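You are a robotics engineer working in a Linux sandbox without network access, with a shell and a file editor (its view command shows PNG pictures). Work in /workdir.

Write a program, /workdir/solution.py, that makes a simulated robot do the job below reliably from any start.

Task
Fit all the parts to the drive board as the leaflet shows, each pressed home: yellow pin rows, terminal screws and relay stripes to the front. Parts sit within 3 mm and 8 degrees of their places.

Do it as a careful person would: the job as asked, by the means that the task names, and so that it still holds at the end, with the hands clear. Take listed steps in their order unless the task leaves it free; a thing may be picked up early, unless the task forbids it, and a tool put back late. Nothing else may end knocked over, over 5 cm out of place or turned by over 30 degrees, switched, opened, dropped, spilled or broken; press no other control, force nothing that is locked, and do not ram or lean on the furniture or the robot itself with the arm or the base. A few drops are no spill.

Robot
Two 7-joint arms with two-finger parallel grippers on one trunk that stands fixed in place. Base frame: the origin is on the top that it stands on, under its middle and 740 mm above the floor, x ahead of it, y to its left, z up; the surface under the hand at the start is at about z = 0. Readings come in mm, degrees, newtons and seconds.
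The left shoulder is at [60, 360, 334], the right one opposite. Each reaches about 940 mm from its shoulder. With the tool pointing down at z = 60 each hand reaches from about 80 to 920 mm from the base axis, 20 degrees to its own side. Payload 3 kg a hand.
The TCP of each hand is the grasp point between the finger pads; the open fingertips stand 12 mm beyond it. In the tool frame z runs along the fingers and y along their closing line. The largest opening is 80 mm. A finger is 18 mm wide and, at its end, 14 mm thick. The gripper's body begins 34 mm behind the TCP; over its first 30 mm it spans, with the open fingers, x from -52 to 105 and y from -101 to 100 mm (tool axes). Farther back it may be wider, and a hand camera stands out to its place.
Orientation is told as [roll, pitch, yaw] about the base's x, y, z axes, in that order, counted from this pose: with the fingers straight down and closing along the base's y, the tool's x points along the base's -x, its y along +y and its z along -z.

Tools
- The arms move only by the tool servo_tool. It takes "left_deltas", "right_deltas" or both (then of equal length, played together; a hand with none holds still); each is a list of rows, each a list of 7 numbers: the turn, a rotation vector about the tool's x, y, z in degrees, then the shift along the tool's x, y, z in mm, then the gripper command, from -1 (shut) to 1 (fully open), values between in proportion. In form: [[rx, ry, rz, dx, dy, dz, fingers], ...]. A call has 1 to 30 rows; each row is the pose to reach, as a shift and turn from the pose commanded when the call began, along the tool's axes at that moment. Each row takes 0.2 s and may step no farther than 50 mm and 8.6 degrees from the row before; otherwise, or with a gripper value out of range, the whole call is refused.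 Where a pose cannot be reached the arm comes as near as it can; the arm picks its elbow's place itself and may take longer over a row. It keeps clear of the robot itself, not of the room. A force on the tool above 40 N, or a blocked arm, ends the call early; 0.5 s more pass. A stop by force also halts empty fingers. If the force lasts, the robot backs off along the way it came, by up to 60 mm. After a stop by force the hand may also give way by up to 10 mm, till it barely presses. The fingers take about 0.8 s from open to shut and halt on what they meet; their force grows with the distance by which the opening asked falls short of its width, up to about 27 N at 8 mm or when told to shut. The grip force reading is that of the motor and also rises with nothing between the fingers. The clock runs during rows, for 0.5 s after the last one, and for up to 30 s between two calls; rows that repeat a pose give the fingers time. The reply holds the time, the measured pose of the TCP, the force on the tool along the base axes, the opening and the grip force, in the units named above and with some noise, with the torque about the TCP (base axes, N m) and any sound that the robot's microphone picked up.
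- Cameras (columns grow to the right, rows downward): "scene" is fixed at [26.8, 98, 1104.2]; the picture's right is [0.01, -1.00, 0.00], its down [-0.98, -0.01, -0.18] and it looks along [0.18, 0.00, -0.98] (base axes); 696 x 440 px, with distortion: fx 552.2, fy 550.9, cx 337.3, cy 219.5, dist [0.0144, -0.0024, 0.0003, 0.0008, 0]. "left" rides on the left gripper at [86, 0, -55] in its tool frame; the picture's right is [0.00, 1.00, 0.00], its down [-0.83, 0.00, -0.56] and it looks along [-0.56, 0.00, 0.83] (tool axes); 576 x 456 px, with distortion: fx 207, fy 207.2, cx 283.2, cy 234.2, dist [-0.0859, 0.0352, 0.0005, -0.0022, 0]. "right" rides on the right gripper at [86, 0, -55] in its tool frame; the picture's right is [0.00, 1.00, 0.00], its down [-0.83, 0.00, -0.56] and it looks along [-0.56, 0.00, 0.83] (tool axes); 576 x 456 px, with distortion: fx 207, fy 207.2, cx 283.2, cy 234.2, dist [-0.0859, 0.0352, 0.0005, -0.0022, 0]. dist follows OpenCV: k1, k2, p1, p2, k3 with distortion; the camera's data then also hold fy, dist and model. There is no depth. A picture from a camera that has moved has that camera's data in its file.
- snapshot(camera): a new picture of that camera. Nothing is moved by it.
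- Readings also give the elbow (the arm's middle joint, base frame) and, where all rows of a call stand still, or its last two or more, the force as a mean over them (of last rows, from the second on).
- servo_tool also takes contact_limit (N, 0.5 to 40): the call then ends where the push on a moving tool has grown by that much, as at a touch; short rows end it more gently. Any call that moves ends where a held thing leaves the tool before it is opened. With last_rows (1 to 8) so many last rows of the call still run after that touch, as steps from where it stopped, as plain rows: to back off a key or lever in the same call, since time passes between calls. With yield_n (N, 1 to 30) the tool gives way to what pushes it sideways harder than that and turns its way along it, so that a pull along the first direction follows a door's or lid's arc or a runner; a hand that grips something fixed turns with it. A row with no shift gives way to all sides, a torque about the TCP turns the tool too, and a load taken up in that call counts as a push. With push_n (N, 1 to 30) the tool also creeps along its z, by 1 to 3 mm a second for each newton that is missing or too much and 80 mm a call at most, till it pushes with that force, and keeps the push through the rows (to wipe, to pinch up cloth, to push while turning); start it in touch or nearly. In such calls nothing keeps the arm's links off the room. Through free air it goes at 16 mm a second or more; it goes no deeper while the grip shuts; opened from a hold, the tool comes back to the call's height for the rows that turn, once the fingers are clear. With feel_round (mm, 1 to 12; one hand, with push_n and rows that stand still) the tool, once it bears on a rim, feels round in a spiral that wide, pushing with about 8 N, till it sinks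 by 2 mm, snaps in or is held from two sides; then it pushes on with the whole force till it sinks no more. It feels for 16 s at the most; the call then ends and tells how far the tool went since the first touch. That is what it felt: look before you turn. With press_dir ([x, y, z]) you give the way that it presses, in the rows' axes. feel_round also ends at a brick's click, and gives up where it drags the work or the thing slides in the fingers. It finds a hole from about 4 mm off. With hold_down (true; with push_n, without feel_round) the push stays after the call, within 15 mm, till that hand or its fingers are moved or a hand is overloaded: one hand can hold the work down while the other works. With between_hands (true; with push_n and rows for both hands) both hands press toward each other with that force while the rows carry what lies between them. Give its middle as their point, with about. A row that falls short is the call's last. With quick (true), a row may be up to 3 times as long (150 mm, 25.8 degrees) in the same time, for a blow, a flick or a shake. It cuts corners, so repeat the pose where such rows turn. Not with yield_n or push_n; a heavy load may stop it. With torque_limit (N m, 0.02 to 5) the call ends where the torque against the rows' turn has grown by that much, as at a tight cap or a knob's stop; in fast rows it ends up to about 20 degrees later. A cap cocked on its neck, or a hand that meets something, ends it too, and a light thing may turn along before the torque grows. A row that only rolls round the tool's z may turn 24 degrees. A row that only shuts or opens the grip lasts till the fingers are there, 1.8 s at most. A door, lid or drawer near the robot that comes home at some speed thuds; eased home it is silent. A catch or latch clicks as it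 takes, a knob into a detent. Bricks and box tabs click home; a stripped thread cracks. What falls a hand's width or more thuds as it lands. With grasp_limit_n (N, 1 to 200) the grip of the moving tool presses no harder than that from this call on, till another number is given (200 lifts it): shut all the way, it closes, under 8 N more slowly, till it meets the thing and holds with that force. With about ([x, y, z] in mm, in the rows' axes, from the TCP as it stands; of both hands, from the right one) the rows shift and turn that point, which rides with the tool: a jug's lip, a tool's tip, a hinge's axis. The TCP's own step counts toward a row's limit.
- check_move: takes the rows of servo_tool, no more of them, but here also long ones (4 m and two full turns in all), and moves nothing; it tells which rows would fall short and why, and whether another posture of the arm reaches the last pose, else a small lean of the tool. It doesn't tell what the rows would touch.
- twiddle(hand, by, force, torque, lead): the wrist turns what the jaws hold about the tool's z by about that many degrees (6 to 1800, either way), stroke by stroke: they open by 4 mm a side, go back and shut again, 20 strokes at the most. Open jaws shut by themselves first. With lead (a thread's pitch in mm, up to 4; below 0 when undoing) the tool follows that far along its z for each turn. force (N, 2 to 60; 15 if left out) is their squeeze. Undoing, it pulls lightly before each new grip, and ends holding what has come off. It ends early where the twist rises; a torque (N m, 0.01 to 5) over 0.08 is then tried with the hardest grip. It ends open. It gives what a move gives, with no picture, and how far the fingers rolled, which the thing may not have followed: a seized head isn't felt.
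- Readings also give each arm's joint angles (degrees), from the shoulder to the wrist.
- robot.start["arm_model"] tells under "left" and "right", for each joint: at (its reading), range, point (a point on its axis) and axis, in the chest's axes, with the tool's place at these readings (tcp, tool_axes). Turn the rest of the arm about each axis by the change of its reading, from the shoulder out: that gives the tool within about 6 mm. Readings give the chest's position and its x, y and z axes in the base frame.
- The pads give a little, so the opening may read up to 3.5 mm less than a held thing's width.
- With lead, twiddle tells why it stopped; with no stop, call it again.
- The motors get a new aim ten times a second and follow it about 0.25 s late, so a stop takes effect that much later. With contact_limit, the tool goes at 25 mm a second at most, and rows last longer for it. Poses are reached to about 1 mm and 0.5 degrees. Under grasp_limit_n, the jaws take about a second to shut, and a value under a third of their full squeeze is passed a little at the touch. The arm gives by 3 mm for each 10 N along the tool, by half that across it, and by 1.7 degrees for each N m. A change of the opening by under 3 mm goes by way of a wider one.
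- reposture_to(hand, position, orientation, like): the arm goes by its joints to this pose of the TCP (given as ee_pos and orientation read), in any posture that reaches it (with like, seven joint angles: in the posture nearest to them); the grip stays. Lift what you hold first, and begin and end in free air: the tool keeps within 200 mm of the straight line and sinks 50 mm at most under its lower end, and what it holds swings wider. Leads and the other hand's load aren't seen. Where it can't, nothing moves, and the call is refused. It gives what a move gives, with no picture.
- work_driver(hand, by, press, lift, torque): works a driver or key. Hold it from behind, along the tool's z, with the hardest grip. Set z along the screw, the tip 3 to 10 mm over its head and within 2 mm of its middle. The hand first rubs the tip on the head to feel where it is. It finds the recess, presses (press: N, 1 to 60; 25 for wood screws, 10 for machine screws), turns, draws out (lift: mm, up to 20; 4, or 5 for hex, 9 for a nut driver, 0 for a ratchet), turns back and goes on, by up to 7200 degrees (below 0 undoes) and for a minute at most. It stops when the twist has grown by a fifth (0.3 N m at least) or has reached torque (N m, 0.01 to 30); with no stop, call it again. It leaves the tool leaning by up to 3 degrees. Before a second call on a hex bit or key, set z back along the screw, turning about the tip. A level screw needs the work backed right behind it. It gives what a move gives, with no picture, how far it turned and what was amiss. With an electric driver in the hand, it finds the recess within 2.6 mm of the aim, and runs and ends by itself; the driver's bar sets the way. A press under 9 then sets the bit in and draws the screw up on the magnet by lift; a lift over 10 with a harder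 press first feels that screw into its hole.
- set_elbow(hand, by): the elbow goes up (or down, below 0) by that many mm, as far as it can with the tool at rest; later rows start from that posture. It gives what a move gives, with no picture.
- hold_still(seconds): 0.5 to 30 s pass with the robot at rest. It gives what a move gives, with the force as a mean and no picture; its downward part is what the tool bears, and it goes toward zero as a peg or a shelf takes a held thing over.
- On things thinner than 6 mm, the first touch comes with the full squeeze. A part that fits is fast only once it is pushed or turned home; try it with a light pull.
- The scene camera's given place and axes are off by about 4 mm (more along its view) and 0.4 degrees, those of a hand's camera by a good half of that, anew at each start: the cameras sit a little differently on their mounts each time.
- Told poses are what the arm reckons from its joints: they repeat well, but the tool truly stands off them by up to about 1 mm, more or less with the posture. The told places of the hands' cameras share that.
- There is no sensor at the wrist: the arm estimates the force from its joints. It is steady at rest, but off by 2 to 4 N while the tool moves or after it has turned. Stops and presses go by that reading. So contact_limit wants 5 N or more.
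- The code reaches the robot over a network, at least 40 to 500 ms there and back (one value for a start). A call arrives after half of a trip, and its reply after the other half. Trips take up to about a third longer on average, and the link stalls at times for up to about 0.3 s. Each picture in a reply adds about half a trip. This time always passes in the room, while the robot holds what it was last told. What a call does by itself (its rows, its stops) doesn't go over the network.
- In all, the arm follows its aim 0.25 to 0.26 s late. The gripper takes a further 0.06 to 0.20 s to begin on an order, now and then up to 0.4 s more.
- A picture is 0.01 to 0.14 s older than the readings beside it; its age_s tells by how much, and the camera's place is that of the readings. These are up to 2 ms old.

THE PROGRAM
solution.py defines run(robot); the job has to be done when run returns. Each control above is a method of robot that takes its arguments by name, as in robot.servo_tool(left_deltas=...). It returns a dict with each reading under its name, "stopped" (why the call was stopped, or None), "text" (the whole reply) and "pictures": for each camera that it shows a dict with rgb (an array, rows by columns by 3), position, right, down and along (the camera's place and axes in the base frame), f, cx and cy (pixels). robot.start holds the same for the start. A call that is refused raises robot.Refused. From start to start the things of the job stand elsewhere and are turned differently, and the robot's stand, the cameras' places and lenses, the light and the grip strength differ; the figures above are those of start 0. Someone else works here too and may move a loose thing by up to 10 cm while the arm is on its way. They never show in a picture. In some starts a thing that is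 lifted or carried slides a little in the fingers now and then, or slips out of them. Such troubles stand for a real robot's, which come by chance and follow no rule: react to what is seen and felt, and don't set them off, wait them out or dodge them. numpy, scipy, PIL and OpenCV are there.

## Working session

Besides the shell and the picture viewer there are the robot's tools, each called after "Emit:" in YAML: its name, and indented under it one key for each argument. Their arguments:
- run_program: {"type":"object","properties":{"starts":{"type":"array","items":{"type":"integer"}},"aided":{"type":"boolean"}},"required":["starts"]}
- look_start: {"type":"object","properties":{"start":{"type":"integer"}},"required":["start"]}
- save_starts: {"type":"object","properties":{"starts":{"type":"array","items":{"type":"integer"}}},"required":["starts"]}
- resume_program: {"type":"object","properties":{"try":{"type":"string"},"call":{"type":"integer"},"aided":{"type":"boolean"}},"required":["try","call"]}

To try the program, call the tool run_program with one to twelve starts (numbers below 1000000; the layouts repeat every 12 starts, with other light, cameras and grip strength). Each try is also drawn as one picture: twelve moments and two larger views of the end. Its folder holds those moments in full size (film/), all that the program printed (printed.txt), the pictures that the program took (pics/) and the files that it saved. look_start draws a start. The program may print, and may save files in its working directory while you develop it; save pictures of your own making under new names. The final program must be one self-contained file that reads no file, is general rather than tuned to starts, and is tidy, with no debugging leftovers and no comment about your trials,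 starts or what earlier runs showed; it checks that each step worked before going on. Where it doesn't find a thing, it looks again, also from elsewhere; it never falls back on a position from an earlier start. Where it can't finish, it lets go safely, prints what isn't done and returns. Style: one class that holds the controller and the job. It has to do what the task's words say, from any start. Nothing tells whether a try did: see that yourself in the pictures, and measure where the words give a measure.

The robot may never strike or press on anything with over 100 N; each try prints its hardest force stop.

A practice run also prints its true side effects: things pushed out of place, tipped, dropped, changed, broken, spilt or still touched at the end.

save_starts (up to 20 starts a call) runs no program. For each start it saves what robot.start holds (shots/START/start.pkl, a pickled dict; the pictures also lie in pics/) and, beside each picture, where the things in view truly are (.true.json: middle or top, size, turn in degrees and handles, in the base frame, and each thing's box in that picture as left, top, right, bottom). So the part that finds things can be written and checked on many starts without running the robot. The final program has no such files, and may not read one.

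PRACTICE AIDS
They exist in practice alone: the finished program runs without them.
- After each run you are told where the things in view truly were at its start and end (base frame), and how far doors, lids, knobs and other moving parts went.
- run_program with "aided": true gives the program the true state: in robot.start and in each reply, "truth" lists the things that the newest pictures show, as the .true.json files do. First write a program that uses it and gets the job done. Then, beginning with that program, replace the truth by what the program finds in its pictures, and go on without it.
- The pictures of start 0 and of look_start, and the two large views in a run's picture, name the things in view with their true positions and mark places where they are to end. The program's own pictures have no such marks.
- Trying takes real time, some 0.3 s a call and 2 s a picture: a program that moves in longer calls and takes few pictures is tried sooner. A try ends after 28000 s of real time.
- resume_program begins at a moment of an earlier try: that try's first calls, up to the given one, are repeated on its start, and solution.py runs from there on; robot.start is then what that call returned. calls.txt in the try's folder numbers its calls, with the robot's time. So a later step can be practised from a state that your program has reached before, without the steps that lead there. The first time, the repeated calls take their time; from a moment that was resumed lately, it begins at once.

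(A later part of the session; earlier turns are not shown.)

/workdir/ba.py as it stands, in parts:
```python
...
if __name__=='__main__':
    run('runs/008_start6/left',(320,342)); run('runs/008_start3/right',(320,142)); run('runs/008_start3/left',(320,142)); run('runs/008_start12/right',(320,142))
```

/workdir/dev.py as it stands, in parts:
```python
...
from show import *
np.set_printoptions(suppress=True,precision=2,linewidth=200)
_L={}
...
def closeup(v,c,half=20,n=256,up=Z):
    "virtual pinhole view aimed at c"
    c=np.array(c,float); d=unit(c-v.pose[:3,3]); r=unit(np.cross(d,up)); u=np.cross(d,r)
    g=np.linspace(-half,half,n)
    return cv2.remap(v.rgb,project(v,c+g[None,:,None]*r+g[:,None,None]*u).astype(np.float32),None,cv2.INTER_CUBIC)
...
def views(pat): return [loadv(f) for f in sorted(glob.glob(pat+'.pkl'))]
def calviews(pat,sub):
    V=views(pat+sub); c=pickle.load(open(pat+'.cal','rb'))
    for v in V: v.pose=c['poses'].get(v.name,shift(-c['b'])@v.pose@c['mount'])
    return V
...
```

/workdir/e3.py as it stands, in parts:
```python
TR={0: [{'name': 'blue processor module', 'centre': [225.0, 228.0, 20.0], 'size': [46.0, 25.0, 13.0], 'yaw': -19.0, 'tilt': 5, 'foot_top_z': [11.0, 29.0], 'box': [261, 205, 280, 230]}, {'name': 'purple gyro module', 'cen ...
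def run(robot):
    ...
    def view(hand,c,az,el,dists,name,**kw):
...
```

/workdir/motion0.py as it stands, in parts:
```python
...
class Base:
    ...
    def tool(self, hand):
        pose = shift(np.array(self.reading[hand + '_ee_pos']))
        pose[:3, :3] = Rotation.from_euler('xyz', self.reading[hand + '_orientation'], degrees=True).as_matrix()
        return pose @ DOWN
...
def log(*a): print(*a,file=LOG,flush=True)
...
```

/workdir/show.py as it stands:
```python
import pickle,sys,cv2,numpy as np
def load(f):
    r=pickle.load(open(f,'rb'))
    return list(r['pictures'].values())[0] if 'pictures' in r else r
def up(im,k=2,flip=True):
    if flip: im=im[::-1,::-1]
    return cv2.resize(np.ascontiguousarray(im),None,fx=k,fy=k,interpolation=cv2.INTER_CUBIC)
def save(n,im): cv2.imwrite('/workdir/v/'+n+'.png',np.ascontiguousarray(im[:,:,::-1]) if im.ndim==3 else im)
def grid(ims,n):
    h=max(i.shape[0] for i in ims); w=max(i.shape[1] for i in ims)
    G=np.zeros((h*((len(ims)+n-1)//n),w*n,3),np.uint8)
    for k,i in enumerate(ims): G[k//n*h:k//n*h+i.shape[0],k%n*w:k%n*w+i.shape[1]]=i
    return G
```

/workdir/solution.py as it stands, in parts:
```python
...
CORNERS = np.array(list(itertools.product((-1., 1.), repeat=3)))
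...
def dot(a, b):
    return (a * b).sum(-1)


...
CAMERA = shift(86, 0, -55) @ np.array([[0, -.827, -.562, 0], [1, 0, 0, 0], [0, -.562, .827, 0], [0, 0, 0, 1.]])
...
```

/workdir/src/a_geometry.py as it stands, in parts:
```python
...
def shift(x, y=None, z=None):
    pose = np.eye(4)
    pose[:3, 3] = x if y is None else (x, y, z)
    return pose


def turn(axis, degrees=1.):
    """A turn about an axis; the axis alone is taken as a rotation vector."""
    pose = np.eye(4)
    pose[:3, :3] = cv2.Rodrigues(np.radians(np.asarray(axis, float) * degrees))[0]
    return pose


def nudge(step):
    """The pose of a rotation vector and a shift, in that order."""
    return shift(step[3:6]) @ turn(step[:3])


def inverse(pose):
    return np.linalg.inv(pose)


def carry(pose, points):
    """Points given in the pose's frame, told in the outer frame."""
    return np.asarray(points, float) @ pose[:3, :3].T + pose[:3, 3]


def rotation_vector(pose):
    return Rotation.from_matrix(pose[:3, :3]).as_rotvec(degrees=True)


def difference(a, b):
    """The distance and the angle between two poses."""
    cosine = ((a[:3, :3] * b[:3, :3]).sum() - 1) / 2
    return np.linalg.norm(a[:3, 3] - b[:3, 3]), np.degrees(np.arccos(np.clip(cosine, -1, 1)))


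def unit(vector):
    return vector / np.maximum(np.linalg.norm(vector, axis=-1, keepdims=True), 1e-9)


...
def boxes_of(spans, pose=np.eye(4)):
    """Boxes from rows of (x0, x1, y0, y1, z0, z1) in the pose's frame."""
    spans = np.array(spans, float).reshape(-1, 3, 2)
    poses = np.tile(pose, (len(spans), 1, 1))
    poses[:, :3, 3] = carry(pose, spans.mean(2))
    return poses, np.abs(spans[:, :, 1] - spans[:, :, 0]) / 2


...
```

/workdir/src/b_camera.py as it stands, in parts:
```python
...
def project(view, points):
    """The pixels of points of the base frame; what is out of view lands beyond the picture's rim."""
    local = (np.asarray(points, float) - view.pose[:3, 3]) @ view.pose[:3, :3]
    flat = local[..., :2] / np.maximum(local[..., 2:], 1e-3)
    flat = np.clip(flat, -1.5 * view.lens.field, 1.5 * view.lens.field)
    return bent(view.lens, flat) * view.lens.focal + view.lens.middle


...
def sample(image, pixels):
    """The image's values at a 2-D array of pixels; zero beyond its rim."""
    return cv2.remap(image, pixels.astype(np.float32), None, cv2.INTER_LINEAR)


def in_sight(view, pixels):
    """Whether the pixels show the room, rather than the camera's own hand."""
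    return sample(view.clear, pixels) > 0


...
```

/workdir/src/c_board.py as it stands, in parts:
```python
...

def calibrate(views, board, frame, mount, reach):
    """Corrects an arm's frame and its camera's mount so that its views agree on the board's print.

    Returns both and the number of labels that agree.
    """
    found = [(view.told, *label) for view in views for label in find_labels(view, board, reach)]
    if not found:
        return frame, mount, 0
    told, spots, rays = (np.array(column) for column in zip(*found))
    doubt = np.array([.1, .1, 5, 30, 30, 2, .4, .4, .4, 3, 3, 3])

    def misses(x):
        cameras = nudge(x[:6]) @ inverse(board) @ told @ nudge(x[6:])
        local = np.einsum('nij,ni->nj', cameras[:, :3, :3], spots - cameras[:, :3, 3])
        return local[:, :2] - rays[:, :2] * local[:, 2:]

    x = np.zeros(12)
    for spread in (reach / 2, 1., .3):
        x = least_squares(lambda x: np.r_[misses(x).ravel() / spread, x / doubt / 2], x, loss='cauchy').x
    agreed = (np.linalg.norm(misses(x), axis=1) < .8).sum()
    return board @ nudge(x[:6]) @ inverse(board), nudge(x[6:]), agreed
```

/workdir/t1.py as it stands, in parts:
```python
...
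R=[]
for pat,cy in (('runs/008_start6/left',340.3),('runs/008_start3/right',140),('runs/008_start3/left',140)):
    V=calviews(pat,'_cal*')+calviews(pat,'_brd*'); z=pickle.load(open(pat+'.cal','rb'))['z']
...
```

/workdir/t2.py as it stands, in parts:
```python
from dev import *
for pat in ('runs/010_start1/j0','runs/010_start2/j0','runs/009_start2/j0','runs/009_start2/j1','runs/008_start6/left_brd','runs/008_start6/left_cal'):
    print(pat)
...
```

View /workdir/v/a.png

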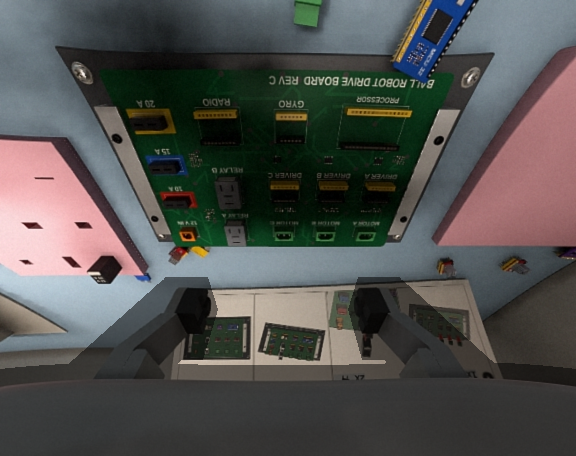

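```bash
cd /workdir && python3 - <<'E'
s=open('/workdir/src/c_board.py').read()
s=s.replace('''    x = np.zeros(12)
    for spread in (reach / 2, 1., .3):
        x = least_squares(lambda x: np.r_[misses(x).ravel() / spread, x / doubt / 2], x, loss='cauchy').x
''','''    x = np.zeros(12)
    for spread in (reach, reach / 2, 2., 1., .5, .5):
        weights = 1 / (1 + dot(misses(x), misses(x))[:, None] / spread ** 2)
        x = least_squares(lambda x: np.r_[(misses(x) * weights).ravel() / .4, x / doubt], x).x
''').replace("def calibrate(views, board, frame, mount, reach):","def calibrate(views, board, reach):")
open('/workdir/src/c_board.py','w').write(s)
E
cat > t3.py <<'E'
from dev import *
src=open('src/c_board.py').read(); exec(src[src.index('def calibrate'):].replace('[.1, .1, 5, 30, 30, 2,','[.03,.03,.03,.2,.2,.2,'))
for pat,cy in (('runs/008_start6/left',340),('runs/008_start3/right',140),('runs/008_start3/left',140),('runs/008_start12/right',140)):
    A=views(pat+'_*'); b=np.mean([v.told[:3,3]-(v.tool@CAMERA)[:3,3] for v in A],0)
    for v in A: v.pose=v.told=shift(-b)@v.told
    V=[v for v in A if '_p' not in v.name]
    B=shift(320,cy,21.6)@turn(Z,-90)
    for reach in (8,3):
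        fr,mo,n=calibrate(V,B,reach)
        for v in A: v.pose=fr@v.told@mo
    T=inverse(fr)@B
    print(pat,len(V),n,T[:3,3],rotation_vector(T@turn(Z,90)),mo[:3,3],rotation_vector(mo))
    pickle.dump(dict(mount=mo,b=b,z=21.5,poses={v.name:v.pose for v in A}),open(pat+'.cal','wb'))
def sheet(name,items,half):
    ims=[]
    for pat,sub in items:
        V=calviews(pat,sub)
        for v in V: 
            im=closeup(v,v.r['thing']['centre'],half,300).astype(float); im=(255*np.clip(im/np.percentile(im,99.5),0,1)**.7).astype(np.uint8); cv2.putText(im,v.name[-4:],(2,14),0,.5,(255,255,0)); ims.append(im)
    save(name,grid(ims,6))
sheet('a',[('runs/008_start3/right','_p5*'),('runs/008_start6/left','_p1*')],16)
E
python3 t3.py
```

```text
runs/008_start6/left 19 168 [320.27 340.28  21.65] [0.01 0.01 0.01] [-2.69 -1.18  2.28] [0.3  0.19 0.21]
runs/008_start3/right 21 190 [319.96 140.04  21.57] [ 0.02  0.01 -0.01] [ 0.03  1.36 -0.77] [-0.15  0.15  0.33]
runs/008_start3/left 21 206 [320.19 139.98  21.61] [0. 0. 0.] [ 1.88  0.13 -0.97] [-0.   -0.02  0.09]
runs/008_start12/right 7 115 [319.71 139.59  21.57] [-0.  0. -0.] [-0.2   0.15 -7.41] [-0.    0.27 -0.08]
```

View /workdir/v/a.png

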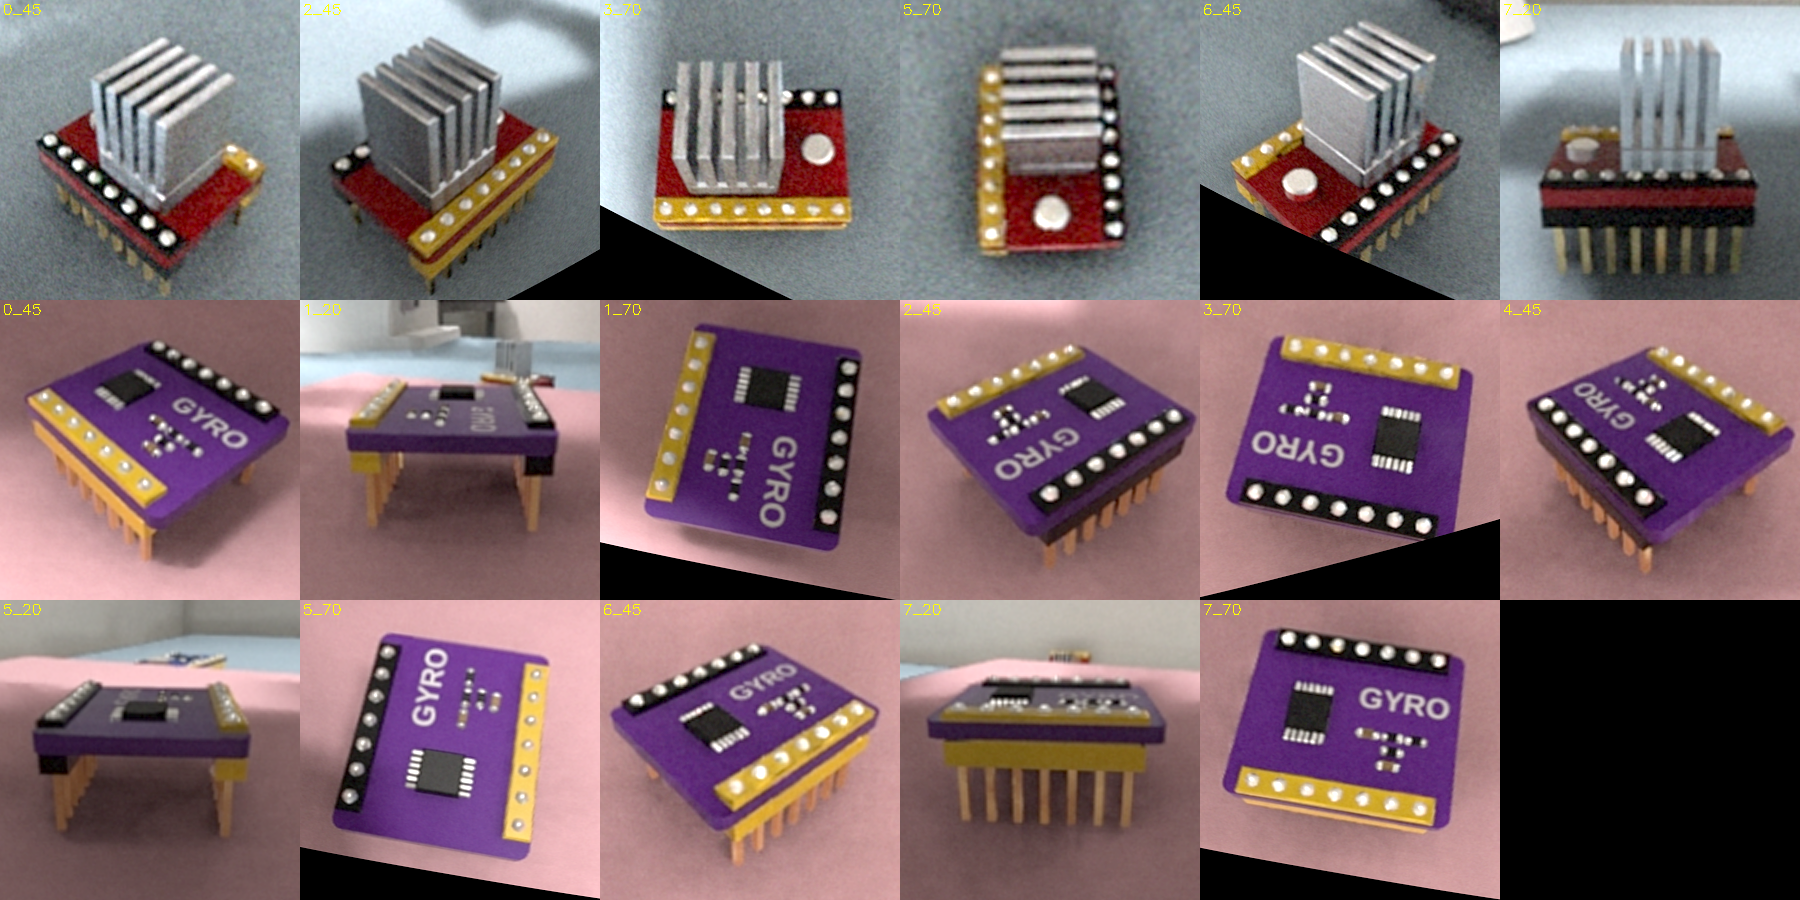

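```bash
cd /workdir && cat >> dev.py <<'E'
def sheet(name,items,n=300,cols=6):
    ims=[]
    for pat,sub,half in items:
        for v in calviews('runs/008_start'+pat,sub):
            im=closeup(v,v.r['thing']['centre'],half,n).astype(float); im=(255*np.clip(im/np.percentile(im,99.5),0,1)**.7).astype(np.uint8); cv2.putText(im,v.name[-8:],(2,14),0,.5,(255,255,0)); ims.append(im)
    save(name,grid(ims,cols))
E
python3 - <<'E'
from dev import *
sheet('a',[('12/right','_p4_[0357]*',15),('12/right','_p8_[0135]*',15),('12/right','_p9_[1357]_20',15),('12/right','_p9_[26]*',15),('12/right','_p11*',24),('12/right','_p12*',15),('3/right','_p14*',15)],250,7)
sheet('b',[('3/left','_p2*',20),('3/left','_p1*',16),('6/left','_p0*',28)],250,7)
E
```

```text
(no output)
```

View /workdir/v/a.png

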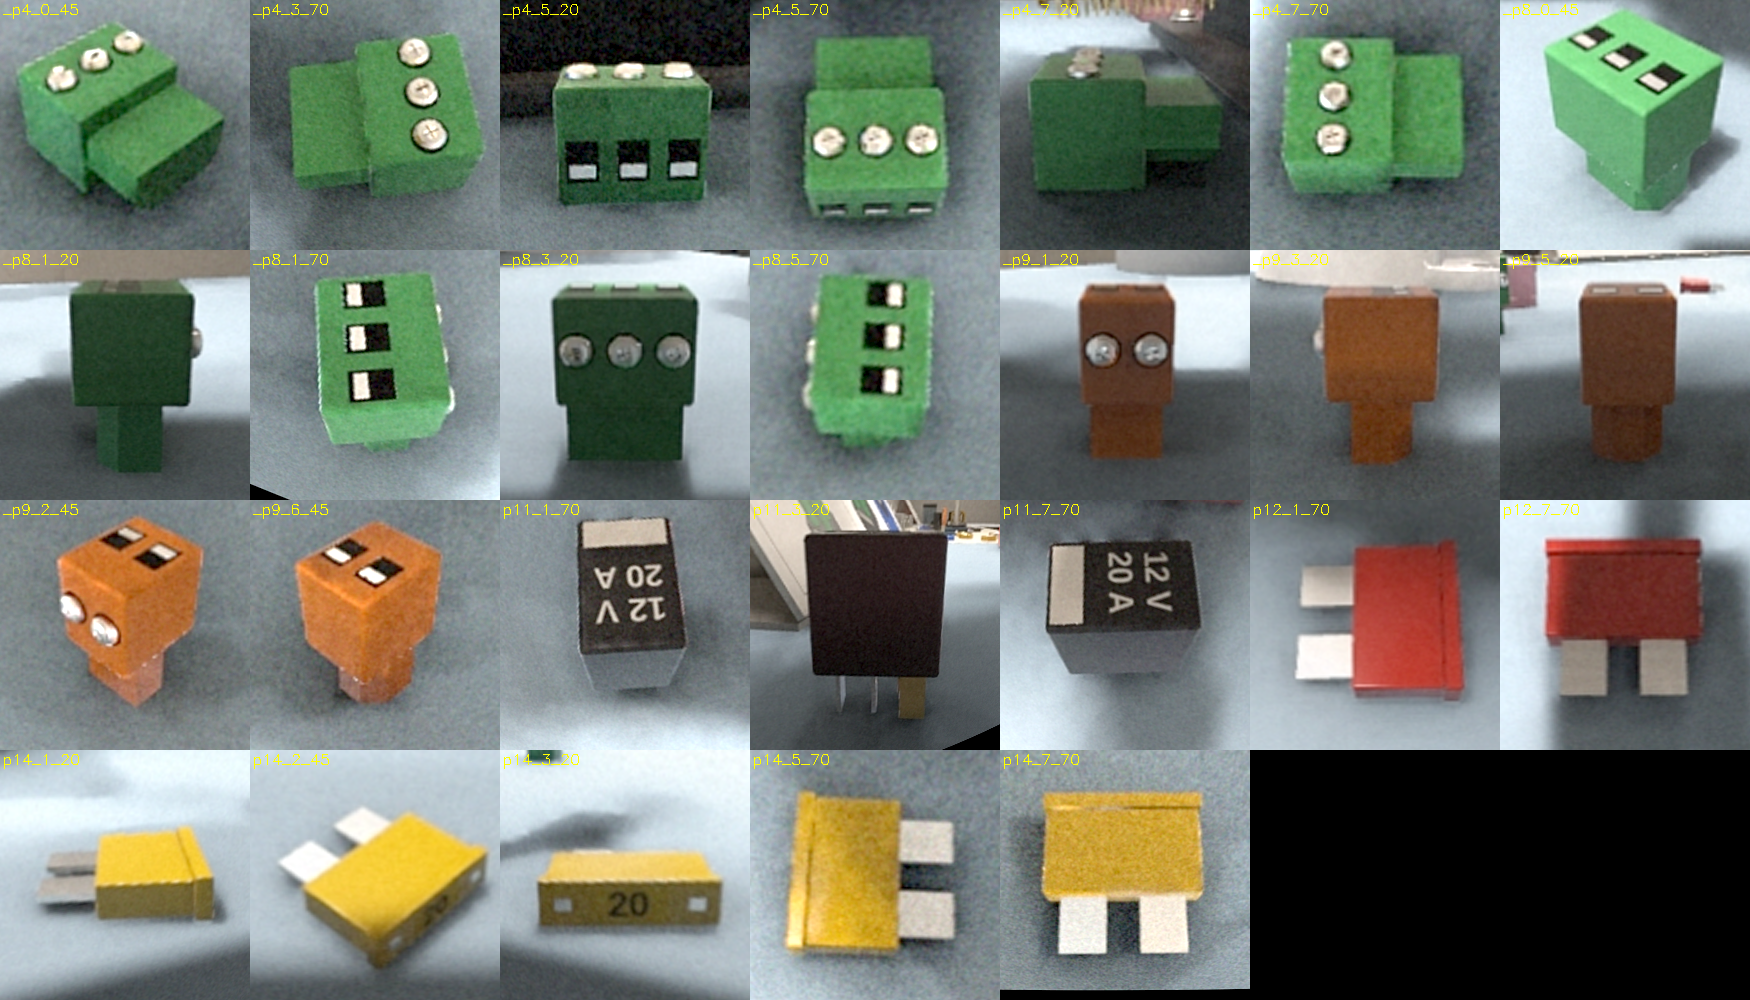

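View /workdir/v/b.png

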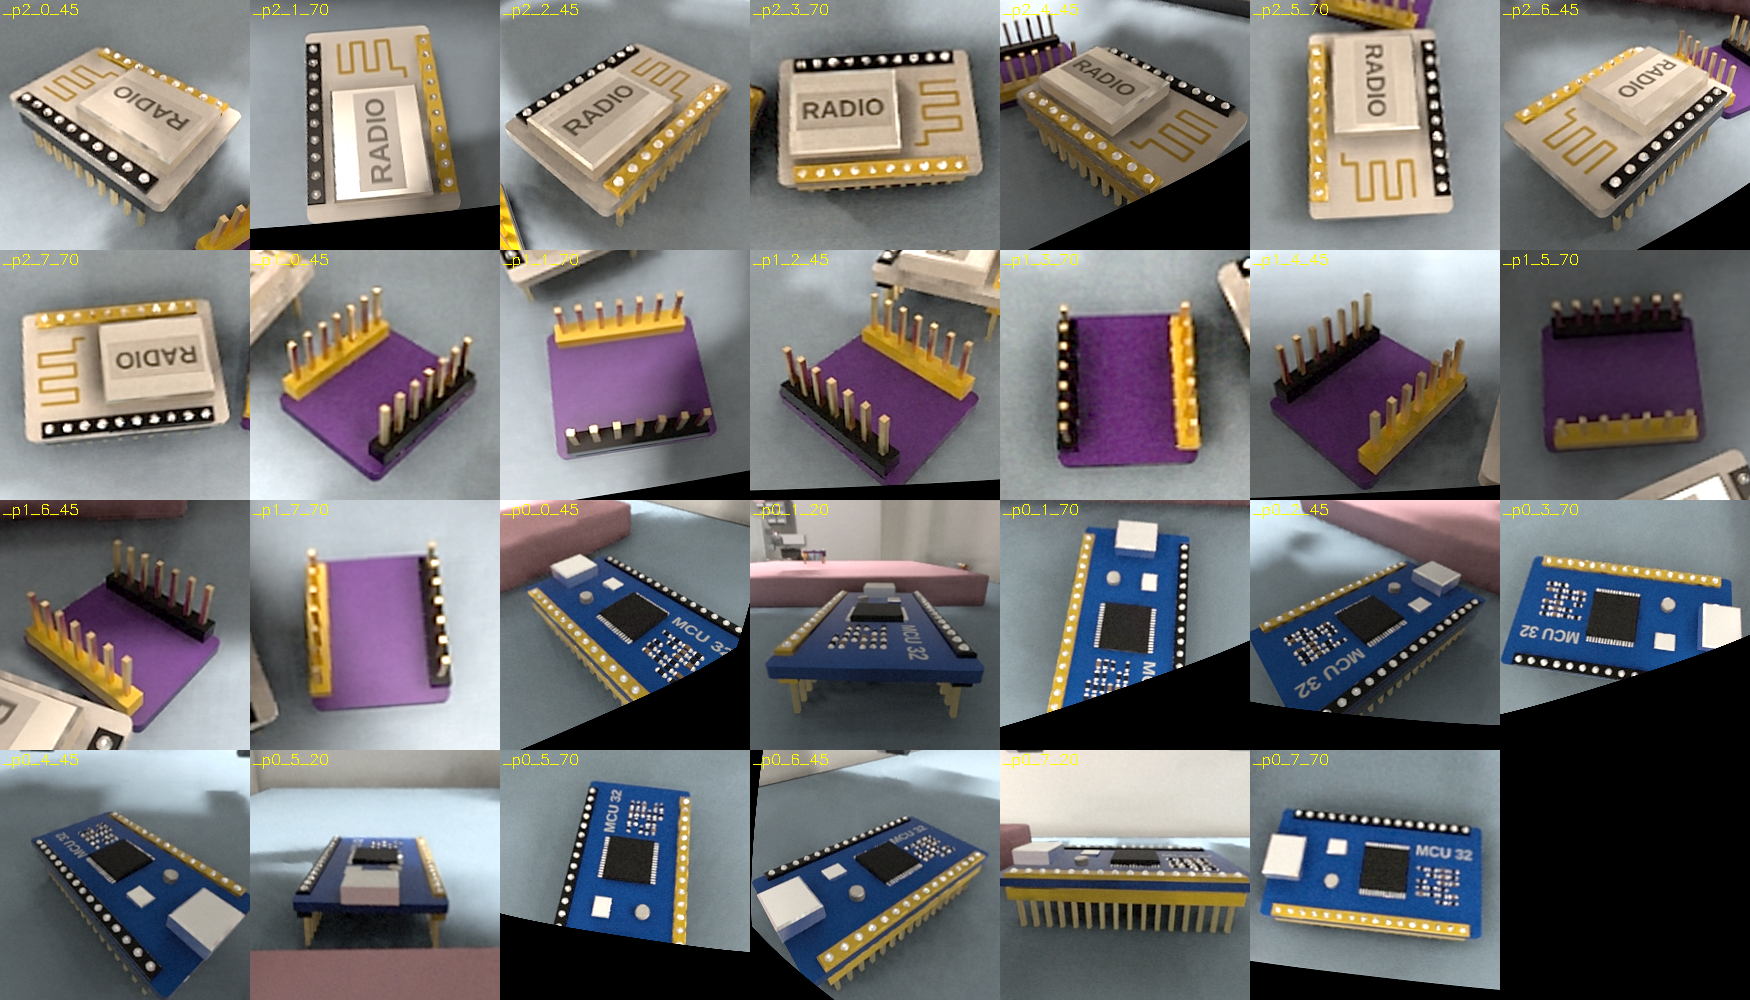

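```bash
cd /workdir
cat > src/d_parts.py <<'E'


# ---------------------------------------------------------------- the parts
# A part's frame lies in the middle of its lower end and is turned like the board's when it is fitted.
# Its looks are rows of (colour, x0, x1, y0, y1, z0, z1).

COLOURS = dict(
    blue=(10, 70, 165), purple=(90, 35, 135), beige=(215, 200, 185), red=(175, 25, 25), yellow=(220, 175, 25),
    orange=(215, 100, 25), green=(60, 175, 75), black=(38, 37, 38), silver=(205, 205, 205), gold=(210, 170, 100))
PITCH = 2.54


def block(colour, x, y, length, width, z0, z1):
    return colour, x - length / 2, x + length / 2, y - width / 2, y + width / 2, z0, z1


def module(colour, length, rows, pins, *fittings):
    looks = [block(colour, 0, 0, length, rows + PITCH, 7.5, 9.1)]
    for strip, y in (('yellow', -rows / 2), ('black', rows / 2)):
        looks += [block(strip, 0, y, pins * PITCH, 2.3, *heights) for heights in ((6, 7.5), (9.1, 9.7))]
        looks += [block('gold', (pin - (pins - 1) / 2) * PITCH, y, .7, .7, 0, 6) for pin in range(pins)]
    return looks + [block(*fitting) for fitting in fittings]


def plug(colour, poles):
    looks = [block(colour, 0, 0, poles * 5.08, 12, 8, 20), block(colour, 0, -1.2, poles * 5.08 - 2, 4.4, 0, 8),
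             block(colour, 0, 2.2, poles * 5.08 - 5, 2.4, 0, 8)]
    for x in (np.arange(poles) - (poles - 1) / 2) * 5.08:
        looks += [block('silver', x, -6.3, 3, .8, 12.5, 15.5), block('black', x, 1.8, 3, 4, 20, 20.05),
                  block('silver', x, 2.6, 2.4, 1.4, 20, 20.1)]
    return looks


def fuse(colour):
    return [block(colour, 0, 0, 19, 3.9, 6.5, 17.3), block(colour, 0, 0, 19, 5, 17.3, 18.8),
            block('silver', -4.65, 0, 5.2, .7, 0, 6.5), block('silver', 4.65, 0, 5.2, .7, 0, 6.5)]


def relay():
    return [block('black', 0, 0, 15.5, 23, 9, 35), block('silver', 0, -8, 13.5, 5, 35, 35.1),
            block('silver', 0, 7.5, 6.3, .8, 0, 9), block('silver', 0, .5, 6.3, .8, 0, 9),
            block('gold', -4.5, -7, .8, 4.8, 0, 9), block('gold', 4.5, -7, .8, 4.8, 0, 9)]


LOOKS = {
    'blue processor module': module('blue', 45, 22.86, 16, ('black', 0, 0, 9, 9, 9.1, 10.2),
                                    ('silver', -19.6, 0, 7, 9, 9.1, 12.5), ('silver', -10, 4.5, 3.5, 3.5, 9.1, 10.5)),
    'purple gyro module': module('purple', 21, 15.24, 7, ('black', -4, 0, 4, 4, 9.1, 10.1)),
    'white radio module': module('beige', 30, 17.78, 10, ('silver', -4.5, 0, 16, 12, 9.1, 12.5)),
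    'red driver module': module('red', 20.6, 12.7, 8, ('silver', -2.2, 0, 9, 9, 9.1, 12),
                                *[('silver', -2.2 + 2 * fin, 0, 1, 9, 12, 21.8) for fin in range(-2, 3)],
                                ('silver', 6.8, 0, 2.6, 2.6, 9.1, 10.2)),
    'yellow blade fuse': fuse('yellow'), 'blue blade fuse': fuse('blue'), 'red blade fuse': fuse('red'),
    'orange terminal plug': plug('orange', 2), 'green terminal plug': plug('green', 3), 'black relay': relay()}


def spread_directions(count):
    height = 1 - (2 * np.arange(count) + 1) / count
    angle = np.arange(count) * np.pi * (3 - np.sqrt(5))
    return np.column_stack([np.sqrt(1 - height ** 2) * f(angle) for f in (np.cos, np.sin)] + [height])


SIGHTS = spread_directions(150)


def ray_spans(origins, rays, low, high):
    """How far along each ray it enters the slabs of a box, by axis, and where it leaves the box."""
    inverted = 1 / np.where(rays == 0, 1e-9, rays)
    a, b = (low - origins) * inverted, (high - origins) * inverted
    return np.minimum(a, b), np.maximum(a, b).min(-1)


@functools.cache
def model_of(name):
    """A part's blocks, and spots on its surface with the area that each shows from every side."""
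    looks = LOOKS[name]
    spans = np.array([row[1:] for row in looks], np.float32).reshape(-1, 3, 2)
    low, high = spans[..., 0], spans[..., 1]
    model = Record(name=name, low=low, high=high, middle=(low.min(0) + high.max(0)) / 2,
                   colours=np.array([list(COLOURS).index(row[0]) for row in looks]),
                   corners=(low + high)[:, None] / 2 + CORNERS * (high - low)[:, None] / 2)
    model.radius = np.linalg.norm(model.corners - model.middle, axis=-1).max()
    spots = []
    for index, axis, side in itertools.product(range(len(looks)), range(3), (-1, 1)):
        size = high[index] - low[index]
        counts = np.where(np.arange(3) == axis, 1, np.ceil(size / (model.radius / 6.5))).astype(int)
        shares = (np.indices(counts).reshape(3, -1).T + .5) / counts
        shares[:, axis] = .5 + .51 * side
        area = size.prod() / size[axis] / len(shares)
        if np.median(size) > 1 and area > .5:
            spots += [(low[index] + share * size, side * area * np.eye(3)[axis], index) for share in shares]
    spots, normals, owners = (np.array(column) for column in zip(*spots))
    shown = np.maximum(SIGHTS @ normals.T, 0)
    for index in set(owners):
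        enter, leave = ray_spans(spots, SIGHTS[:, None], low[index], high[index])
        shown[np.maximum(enter.max(-1), 0) < leave] = 0
    seen = shown.any(0)
    model.spots, model.shown = spots[seen].astype(np.float32), shown[:, seen].astype(np.float32)
    model.spot_colours = model.colours[owners[seen]]
    return model
E
cat > src/e_vision.py <<'E'


# ---------------------------------------------------------------- telling colours apart

HUE_BINS, LIGHT_BINS = 72, 12
HUE_STEP, LIGHT_STEP, DARK = .02, .28, 30.


def hue_of(rgb):
    red, green, blue = np.moveaxis(np.asarray(rgb, np.float32), -1, 0)
    light = red + green + blue + DARK
    return (red - green) / light, ((red + green) / 2 - blue) / light, np.log(light / DARK)


def colour_bins(rgb):
    a, b, light = hue_of(rgb)
    index = (a / HUE_STEP + HUE_BINS / 2, b / HUE_STEP + HUE_BINS / 2, light / LIGHT_STEP)
    return np.ravel_multi_index([i.astype(int) for i in index], (HUE_BINS, HUE_BINS, LIGHT_BINS), mode='clip')


@functools.cache
def colour_chances():
    """For each of the parts' colours, the chance of every colour bin, from deep shade to full light."""
    a, b, light = np.indices((HUE_BINS, HUE_BINS, LIGHT_BINS)) + .5
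    a, b, total = (a - HUE_BINS / 2) * HUE_STEP, (b - HUE_BINS / 2) * HUE_STEP, DARK * np.expm1(light * LIGHT_STEP)
    chances = []
    for rgb in COLOURS.values():
        gain = total / sum(rgb)
        mean_a, mean_b, _ = hue_of(gain[..., None] * rgb)
        spread = .025 + .13 * np.hypot(mean_a, mean_b) + 1 / (total + DARK)
        beyond = np.maximum(np.abs(np.log(gain / .55)) - .7, 0) / .4
        chance = np.exp(-((a - mean_a) ** 2 + (b - mean_b) ** 2) / spread ** 2 / 2 - beyond ** 2 / 2) / spread ** 2
        chances.append(chance.ravel() / chance.sum())
    return np.array(chances, np.float32)


def colour_evidence(rgb, surroundings):
    """For each of the parts' colours, how much likelier every pixel is that colour than its surroundings."""
    counts = np.bincount(colour_bins(surroundings), minlength=HUE_BINS ** 2 * LIGHT_BINS).astype(np.float32)
    counts = ndimage.gaussian_filter(counts.reshape(HUE_BINS, HUE_BINS, LIGHT_BINS), (1, 1, .8)).ravel()
    bins, rare = colour_bins(rgb), 3e-5
    return np.clip(np.log((colour_chances()[:, bins] + rare) / (counts[bins] / (counts.sum() + 1) + 2 * rare)), -2, 2)


# ---------------------------------------------------------------- finding a part's pose

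PATCH_STEP = .42


def cast(patch, pose, low, high, depth):
    """Draws boxes of a frame into the patch's depths; returns the number of the face at each pixel, or -1."""
    to_boxes = (inverse(pose) @ patch.pose).astype(np.float32)
    corners = carry(inverse(to_boxes), (low + high)[:, None] / 2 + CORNERS * (high - low)[:, None] / 2)
    pixels = corners[..., :2] / np.maximum(corners[..., 2:], 1e-3) * patch.focal + patch.half
    frames = np.clip(np.c_[pixels.min(1), pixels.max(1) + 1], 0, len(depth)).astype(int)
    inverted = 1 / (np.tensordot(to_boxes[:3, :3], patch.rays, 1) + np.float32(1e-9))
    low, high = ((bound - to_boxes[:3, 3]).astype(np.float32)[..., None, None] for bound in (low, high))
    faces = np.full(depth.shape, -1)
    for index, (x0, y0, x1, y1) in enumerate(frames):
        if x0 < x1 and y0 < y1:
            a, b = low[index] * inverted[:, y0:y1, x0:x1], high[index] * inverted[:, y0:y1, x0:x1]
            enters = np.minimum(a, b)
            enter = enters.max(0)
            hit = (enter < np.minimum(np.maximum(a, b).min(0), depth[y0:y1, x0:x1])) & (enter > 0)
            np.copyto(depth[y0:y1, x0:x1], enter, where=hit)
            np.copyto(faces[y0:y1, x0:x1], 3 * index + np.where(enters[2] == enter, 2, enters[1] == enter), where=hit)
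    return faces


def patch_of(view, middle, radius, others):
    """What a view shows round a point, as if the camera were aimed at it, with the depth of known boxes."""
    along = middle - view.pose[:3, 3]
    distance, half = np.linalg.norm(along), int(radius / PATCH_STEP)
    right = unit(np.cross(view.pose[:3, :3] @ (.3, 1, 0), along))
    patch = Record(pose=view.pose.copy(), half=half, focal=distance / PATCH_STEP)
    patch.pose[:3, :3] = np.column_stack([right, np.cross(unit(along), right), unit(along)])
    rows, columns = (np.indices((2 * half + 1,) * 2) - half) / patch.focal
    patch.rays = np.array([columns, rows, np.ones_like(rows)], np.float32)
    pixels = project(view, carry(patch.pose, np.moveaxis(patch.rays, 0, -1)))
    patch.rgb = cv2.remap(view.rgb, pixels.astype(np.float32), None, cv2.INTER_CUBIC, borderMode=cv2.BORDER_REPLICATE)
    patch.valid = in_sight(view, pixels)
    patch.tone = np.sqrt(patch.rgb + np.float32(12))
    patch.softness = max(.5, .7 / np.linalg.norm(pixels[half, half] - pixels[half, half + 1]))
    wide = project(view, carry(patch.pose, np.moveaxis(patch.rays[:, ::2, ::2], 0, -1) * (1.5, 1.5, 1)))
    ring = (np.hypot(rows, columns)[::2, ::2] * patch.focal > .55 * half) & in_sight(view, wide)
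    patch.evidence = colour_evidence(blurred(patch.rgb, .7), sample(view.rgb, wide)[ring]) * patch.valid
    patch.depth = np.full(rows.shape, 1e4, np.float32)
    patch.regions = np.zeros(rows.shape, int)
    for pose, size in zip(*others):
        faces = cast(patch, pose, -size[None], size[None], patch.depth)
        patch.regions[faces >= 0] = faces[faces >= 0] + patch.regions.max() + 1
    patch.regions = np.unique(patch.regions, return_inverse=True)[1].reshape(rows.shape)
    return patch


def blurred(image, spread):
    return cv2.GaussianBlur(image, None, spread)


def colour_scores(model, rotations, middles, patches, maps):
    """For many poses of a part, the evidence of its colours where it would be seen."""
    scores, spots = 0., (model.spots - model.middle).T
    for patch, evidence in zip(patches, maps):
        axes, away = patch.pose[:3, :3].astype(np.float32), (middles - patch.pose[:3, 3]).astype(np.float32)
        local = (axes.T @ rotations) @ spots + (away @ axes)[..., None]
        scale = np.float32(patch.focal) / local[:, 2]
        column, row = (np.clip(local[:, i] * scale + (patch.half + .5), 0, 2 * patch.half).astype(int) for i in (0, 1))
        pixel = row * len(patch.depth) + column
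        sight = (np.einsum('nij,ni->nj', rotations, away) @ SIGHTS.T).argmin(1)
        shown = model.shown[sight] * (local[:, 2] < patch.depth.take(pixel) + 2)
        scores = scores + dot(shown, evidence.take(model.spot_colours * patch.depth.size + pixel))
    return scores / len(patches)


def likely_poses(model, patches, middle, random, count=5):
    """The poses near a point that best explain the colours seen, found among all ways to lie."""
    rests = [np.eye(4)] + [turn(axis, angle) for axis, angle in ((X, 90), (X, -90), (Y, 90), (Y, -90), (X, 180))]
    rotations = np.array([(turn(Z, yaw) @ rest)[:3, :3] for rest in rests for yaw in range(0, 360, 15)])
    rotations = np.concatenate([rotations, Rotation.random(160, random).as_matrix()]).astype(np.float32)
    middles = np.tile(middle, (len(rotations), 1))
    for stage, (reach, swing, kept) in enumerate(((2, 10, 100), (1.2, 7, 40), (.8, 4, 20), (.4, 2.5, count))):
        maps = [np.array([blurred(layer, reach / PATCH_STEP * .6) for layer in patch.evidence]) for patch in patches]
        if stage == 0:
            spots = middle + random.uniform(-8, 8, (600, 3))
            scores = colour_scores(model, rotations[random.integers(len(rotations), size=600)], spots, patches, maps)
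            middles[:] = np.median(spots[np.argsort(-scores)[:12]], 0)
        tries = max(4, 500 // len(rotations))
        for _ in range(4):
            steps = random.normal(size=(len(rotations), tries, 6)) * random.uniform(.3, 1, (len(rotations), tries, 1))
            steps[:, 0] = 0
            turns = Rotation.from_rotvec(steps.reshape(-1, 6)[:, :3] * swing, degrees=True).as_matrix()
            rotations = turns.astype(np.float32) @ rotations.repeat(tries, 0)
            middles = (middles[:, None] + steps[..., 3:] * reach).reshape(-1, 3)
            scores = colour_scores(model, rotations, middles, patches, maps)
            best = scores.reshape(-1, tries).argmax(1) + np.arange(0, len(scores), tries)
            rotations, middles, scores = rotations[best], middles[best], scores[best]
        order = np.argsort(-scores)
        alike = np.einsum('aij,bij->ab', rotations[order], rotations[order]) > 1 + 2 * np.cos(np.radians(20))
        order = order[~np.tril(alike, -1).any(1)][:kept]
        rotations, middles = rotations[order], middles[order]
    poses = np.tile(np.eye(4), (len(middles), 1, 1))
    poses[:, :3, :3], poses[:, :3, 3] = rotations, middles - rotations @ model.middle
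    return poses


def painted(patch, regions):
    """The patch as it would look with these regions, each in the smoothly changing tone that it shows."""
    cell, count = 5, regions.max() + 1
    rims = cv2.morphologyEx(regions.astype(np.uint8), cv2.MORPH_GRADIENT, np.ones((3, 3), np.uint8)) > 0
    cells = np.arange(len(regions)) // cell
    size = cells[-1] + 1
    slots = ((cells[:, None] * size + cells) * count + regions).ravel()
    weights = (np.where(rims, .15, 1.) * patch.valid + 1e-4).ravel()
    sums = [np.bincount(slots, weights * values, size * size * count) for values in (*patch.tone.reshape(-1, 3).T, 1)]
    sums = [blurred(layer.reshape(size, size, count).astype(np.float32), 1.3).ravel()[slots] for layer in sums]
    return (np.stack(sums[:3], -1) / sums[3][:, None]).reshape(patch.tone.shape)


def drawn(model, pose, patch):
    """The part's colour at each pixel (or -1), the depths, and the patch's regions with the part in it."""
    depth = patch.depth + np.float32(1.5)
    faces = cast(patch, pose, model.low, model.high, depth)
    kinds = np.unique(model.colours, return_inverse=True)[1]
    regions = np.where(faces < 0, patch.regions, patch.regions.max() + 1 + 3 * kinds[faces // 3] + faces % 3)
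    return np.where(faces < 0, -1, model.colours[faces // 3]), depth, regions


def aligned(model, pose, patches, spreads=(2.2,) * 3 + (1.3,) * 4 + (.7,) * 4, doubt=(30,) * 3 + (10,) * 3):
    """Moves a pose till the part's edges lie on those seen. The doubt holds it back, along the part's axes."""
    moved, hold = np.zeros(6), np.diag(1 / np.square(doubt))
    for spread in spreads:
        curvature, slope = hold.copy(), -hold @ moved
        for patch in patches:
            colours, depth, regions = drawn(model, pose, patch)
            guess = blurred(painted(patch, regions), np.hypot(spread, patch.softness))
            window = np.ones((2 * int(spread + patch.softness + .8) + 1,) * 2, np.uint8)
            nearest = cv2.erode(np.where(colours < 0, np.float32(1e5), depth), window)
            used = (nearest < cv2.erode(patch.depth, window) + 1.5) & patch.valid
            if used.sum() < 50:
                continue
            miss = (blurred(patch.tone, spread) - guess)[used]
            across, down = (cv2.Sobel(guess, -1, *way, scale=1 / 8)[used] for way in ((1, 0), (0, 1)))
            rays, distance = patch.rays[:, used].T, nearest[used][:, None]
            to_part = shift(-model.middle) @ inverse(pose) @ patch.pose
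            pull = np.stack([-across, -down, across * rays[:, :1] + down * rays[:, 1:2]], -1)
            pull = (pull * (patch.focal / distance)[..., None]) @ to_part[:3, :3].T
            arms = np.radians(carry(to_part, rays * distance))[:, None]
            rates = np.concatenate([np.cross(arms, pull), pull], -1)
            squares = dot(miss, miss)
            weights = 1 / (squares + 4 * np.median(squares) + .5 * (dot(across, across) + dot(down, down)) + .01)
            weighted = (rates * weights[:, None, None] / 30).reshape(-1, 6).T
            curvature += weighted @ rates.reshape(-1, 6)
            slope += weighted @ miss.ravel() * 1.6
        step = np.linalg.solve(curvature, slope)
        step /= max(1, np.abs(step / (5, 5, 5, 1, 1, 1)).max())
        moved += step
        pose = pose @ shift(model.middle) @ nudge(step) @ shift(-model.middle)
    return pose


def judged(model, pose, patches):
    """How well a pose explains the patches: by its edges, by its colours, and both together."""
    edges = colour = area = 0.
    for patch in patches:
        colours, _, regions = drawn(model, pose, patch)
        seen = blurred(patch.tone, .7)
        misses = [seen - blurred(painted(patch, r), np.hypot(.7, patch.softness)) for r in (patch.regions, regions)]
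        without, with_part = (np.log(dot(miss, miss) + .3) for miss in misses)
        edges += (without - with_part)[patch.valid].sum()
        shown = (colours >= 0) & patch.valid
        colour += np.take_along_axis(patch.evidence, colours[None], 0)[0][shown].sum()
        area += shown.sum()
    return Record(model=model, pose=pose, edges=edges / (area + 50), colour=colour / (area + 50),
                  score=(edges + colour) * PATCH_STEP ** 2 / len(patches))
E
cat >> dev.py <<'E'
def overlay(model,pose,patch,k=3,n=None):
    im=patch.rgb.astype(float); im=(255*np.clip(im/max(np.percentile(im,99.5),1),0,1)**.7).astype(np.uint8); im=cv2.resize(im,None,fx=k,fy=k,interpolation=cv2.INTER_CUBIC)
    N=len(im); p=Record(pose=patch.pose,half=(N-1)/2,focal=patch.focal*k); r,c=(np.indices((N,N))-p.half)/p.focal; p.rays=np.array([c,r,1+0*r],np.float32)
    f=cast(p,pose,model.low,model.high,cv2.resize(patch.depth,(N,N),interpolation=cv2.INTER_NEAREST)+np.float32(1.5))
    e=(f!=np.roll(f,1,0))|(f!=np.roll(f,1,1)); im[e]=im[e]*.4+np.array([0,153,153]); 
    return cv2.resize(im,(n,n),interpolation=cv2.INTER_AREA) if n else im
SETS=[('12/right',4),('12/right',8),('12/right',9),('12/right',11),('12/right',12),('12/right',0),('3/left',1),('3/left',2),('3/right',5),('3/right',14),('6/left',1),('6/left',0)]
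def yt(P): return np.degrees([np.arctan2(P[1,0],P[0,0]),np.arccos(np.clip(P[2,2],-1,1))])
E
cat > t4.py <<'E'
from dev import *
rnd=np.random.default_rng(0); ims=[]; R={}
for pat,j in SETS:
    V=calviews('runs/008_start'+pat,f'_p{j}_*'); t=V[0].r['thing']; m=model_of(t['name'])
    c=np.array(t['centre'])+rnd.uniform(-3,3,3)
    t0=time.time(); P=[patch_of(v,c,m.radius+7,boxes_of([])) for v in V]; t1=time.time()
    S=[P[i] for i in rnd.permutation(len(P))[:3]]
    H=likely_poses(m,S,c,rnd); t2=time.time()
    F=sorted([judged(m,aligned(m,h,S),S) for h in H],key=lambda f:-f.score); t3=time.time()
    f=F[0]; g=aligned(m,f.pose,P); R[pat,j]=g
    print(t['name'][:12],len(m.spots),t['centre'],t['yaw'],t['tilt'],'|',carry(f.pose,m.middle),yt(f.pose),'d0',np.array(difference(H[0],g)),'d',np.array(difference(f.pose,g)),[(round(f.score),round(f.edges,1),round(f.colour,1),round(difference(f.pose,g)[1])) for f in F[:3]],np.array([(t1-t0)/len(P),t2-t1,t3-t2]))
    ims+=[overlay(m,f.pose,p,3,290) for p in S[:2]]
save('a',grid(ims,6)); pickle.dump(R,open('fits.pkl','wb'))
E
sed -i 's/^np.set_printoptions(suppress=True,precision=2,linewidth=200)/np.set_printoptions(suppress=True,precision=2,linewidth=200,legacy="1.25")/' dev.py; OMP_NUM_THREADS=1 OPENBLAS_NUM_THREADS=1 python3 t4.py
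```

```text
green termin 407 [214.0, 157.0, 6.0] 84.0 90 | [213.28 157.17   6.7 ] [84.22 89.76] d0 [2.57 8.56] d [0.59 2.39] [(740, 0.9, 1.0, 2), (530, 0.6, 0.8, 174), (488, 0.5, 0.8, 22)] [0.01 0.39 0.62]
green termin 407 [149.0, 106.0, 10.0] 160.0 0 | [149.47 106.52  10.71] [163.95   0.87] d0 [0.66 5.1 ] d [0.33 3.41] [(954, 1.9, 1.1, 3), (787, 1.6, 0.9, 175), (508, 0.9, 0.6, 83)] [0.01 0.38 0.65]
orange termi 409 [185.0, -167.0, 10.0] 58.0 0 | [ 184.83 -166.84   10.04] [61.14  2.31] d0 [1.7  7.72] d [0.24 1.57] [(785, 1.8, 1.4, 2), (762, 1.7, 1.4, 3), (522, 1.1, 1.1, 92)] [0.01 0.39 0.56]
black relay 350 [426.0, -244.0, 18.0] -82.0 0 | [ 425.7  -244.73   18.01] [-83.51   2.02] d0 [6.22 7.59] d [2.11 2.71] [(1595, 1.1, 1.2, 3), (1577, 1.1, 1.1, 1), (1179, 0.8, 0.9, 179)] [0.01 0.34 1.09]
red blade fu 290 [290.0, -275.0, 2.0] 140.0 87 | [ 290.21 -274.54    2.68] [139.39  89.02] d0 [ 4.79 17.05] d [0.01 0.12] [(1255, 2.7, 1.5, 0), (1254, 2.7, 1.5, 180), (1254, 2.7, 1.5, 180)] [0.01 0.19 0.39]
blue process 335 [225.0, 228.0, 20.0] -19.0 5 | [225.02 228.42  21.1 ] [-18.95   5.18] d0 [ 4.42 16.58] d [0.06 1.76] [(1412, 1.3, 0.1, 2), (547, 0.7, -0.0, 20), (88, 0.5, -0.4, 171)] [0.01 0.35 1.6 ]
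purple gyro  352 [314.0, 333.0, 5.0] 55.0 180 | [314.41 333.64   4.53] [ 56.23 177.68] d0 [ 6.18 31.07] d [0.64 2.25] [(900, 1.6, 0.9, 2), (879, 1.5, 0.9, 3), (858, 1.5, 0.9, 4)] [0.01 0.3  0.72]
white radio  356 [286.0, 344.0, 6.0] 164.0 0 | [286.58 344.23  10.06] [-11.81 173.07] d0 [3.93 9.36] d [2.28 4.58] [(628, 0.5, 0.6, 5), (623, 0.6, 0.4, 2), (620, 0.6, 0.4, 10)] [0.01 0.31 1.04]
red driver m 547 [189.0, 214.0, 11.0] -177.0 0 | [189.1  213.69  11.64] [-178.12    3.88] d0 [1.16 5.29] d [0.76 2.75] [(585, 1.2, 0.6, 3), (367, 0.9, 0.2, 19), (363, 1.0, 0.2, 22)] [0.01 0.48 0.81]
yellow blade 290 [140.0, 57.0, 2.0] 169.0 87 | [139.68  57.14   2.15] [-10.02  89.36] d0 [  1.18 177.94] d [0.21 0.55] [(968, 2.8, 1.4, 1), (966, 2.8, 1.4, 1), (966, 2.8, 1.4, 180)] [0.01 0.25 0.54]
purple gyro  352 [305.0, 584.0, 19.0] 21.0 0 | [304.05 584.45  20.  ] [21.46  0.57] d0 [2.07 7.63] d [0.65 0.79] [(666, 1.3, 0.9, 1), (447, 1.0, 0.5, 178), (389, 1.0, 0.2, 180)] [0.01 0.32 0.72]
blue process 335 [443.0, 633.0, 7.0] -4.0 0 | [443.6  633.28   7.25] [-3.71  2.57] d0 [ 4.58 13.03] d [0.27 2.77] [(1190, 1.1, 0.4, 3), (683, 1.0, -0.0, 178), (345, 0.7, -0.3, 175)] [0.01 0.32 1.48]
```

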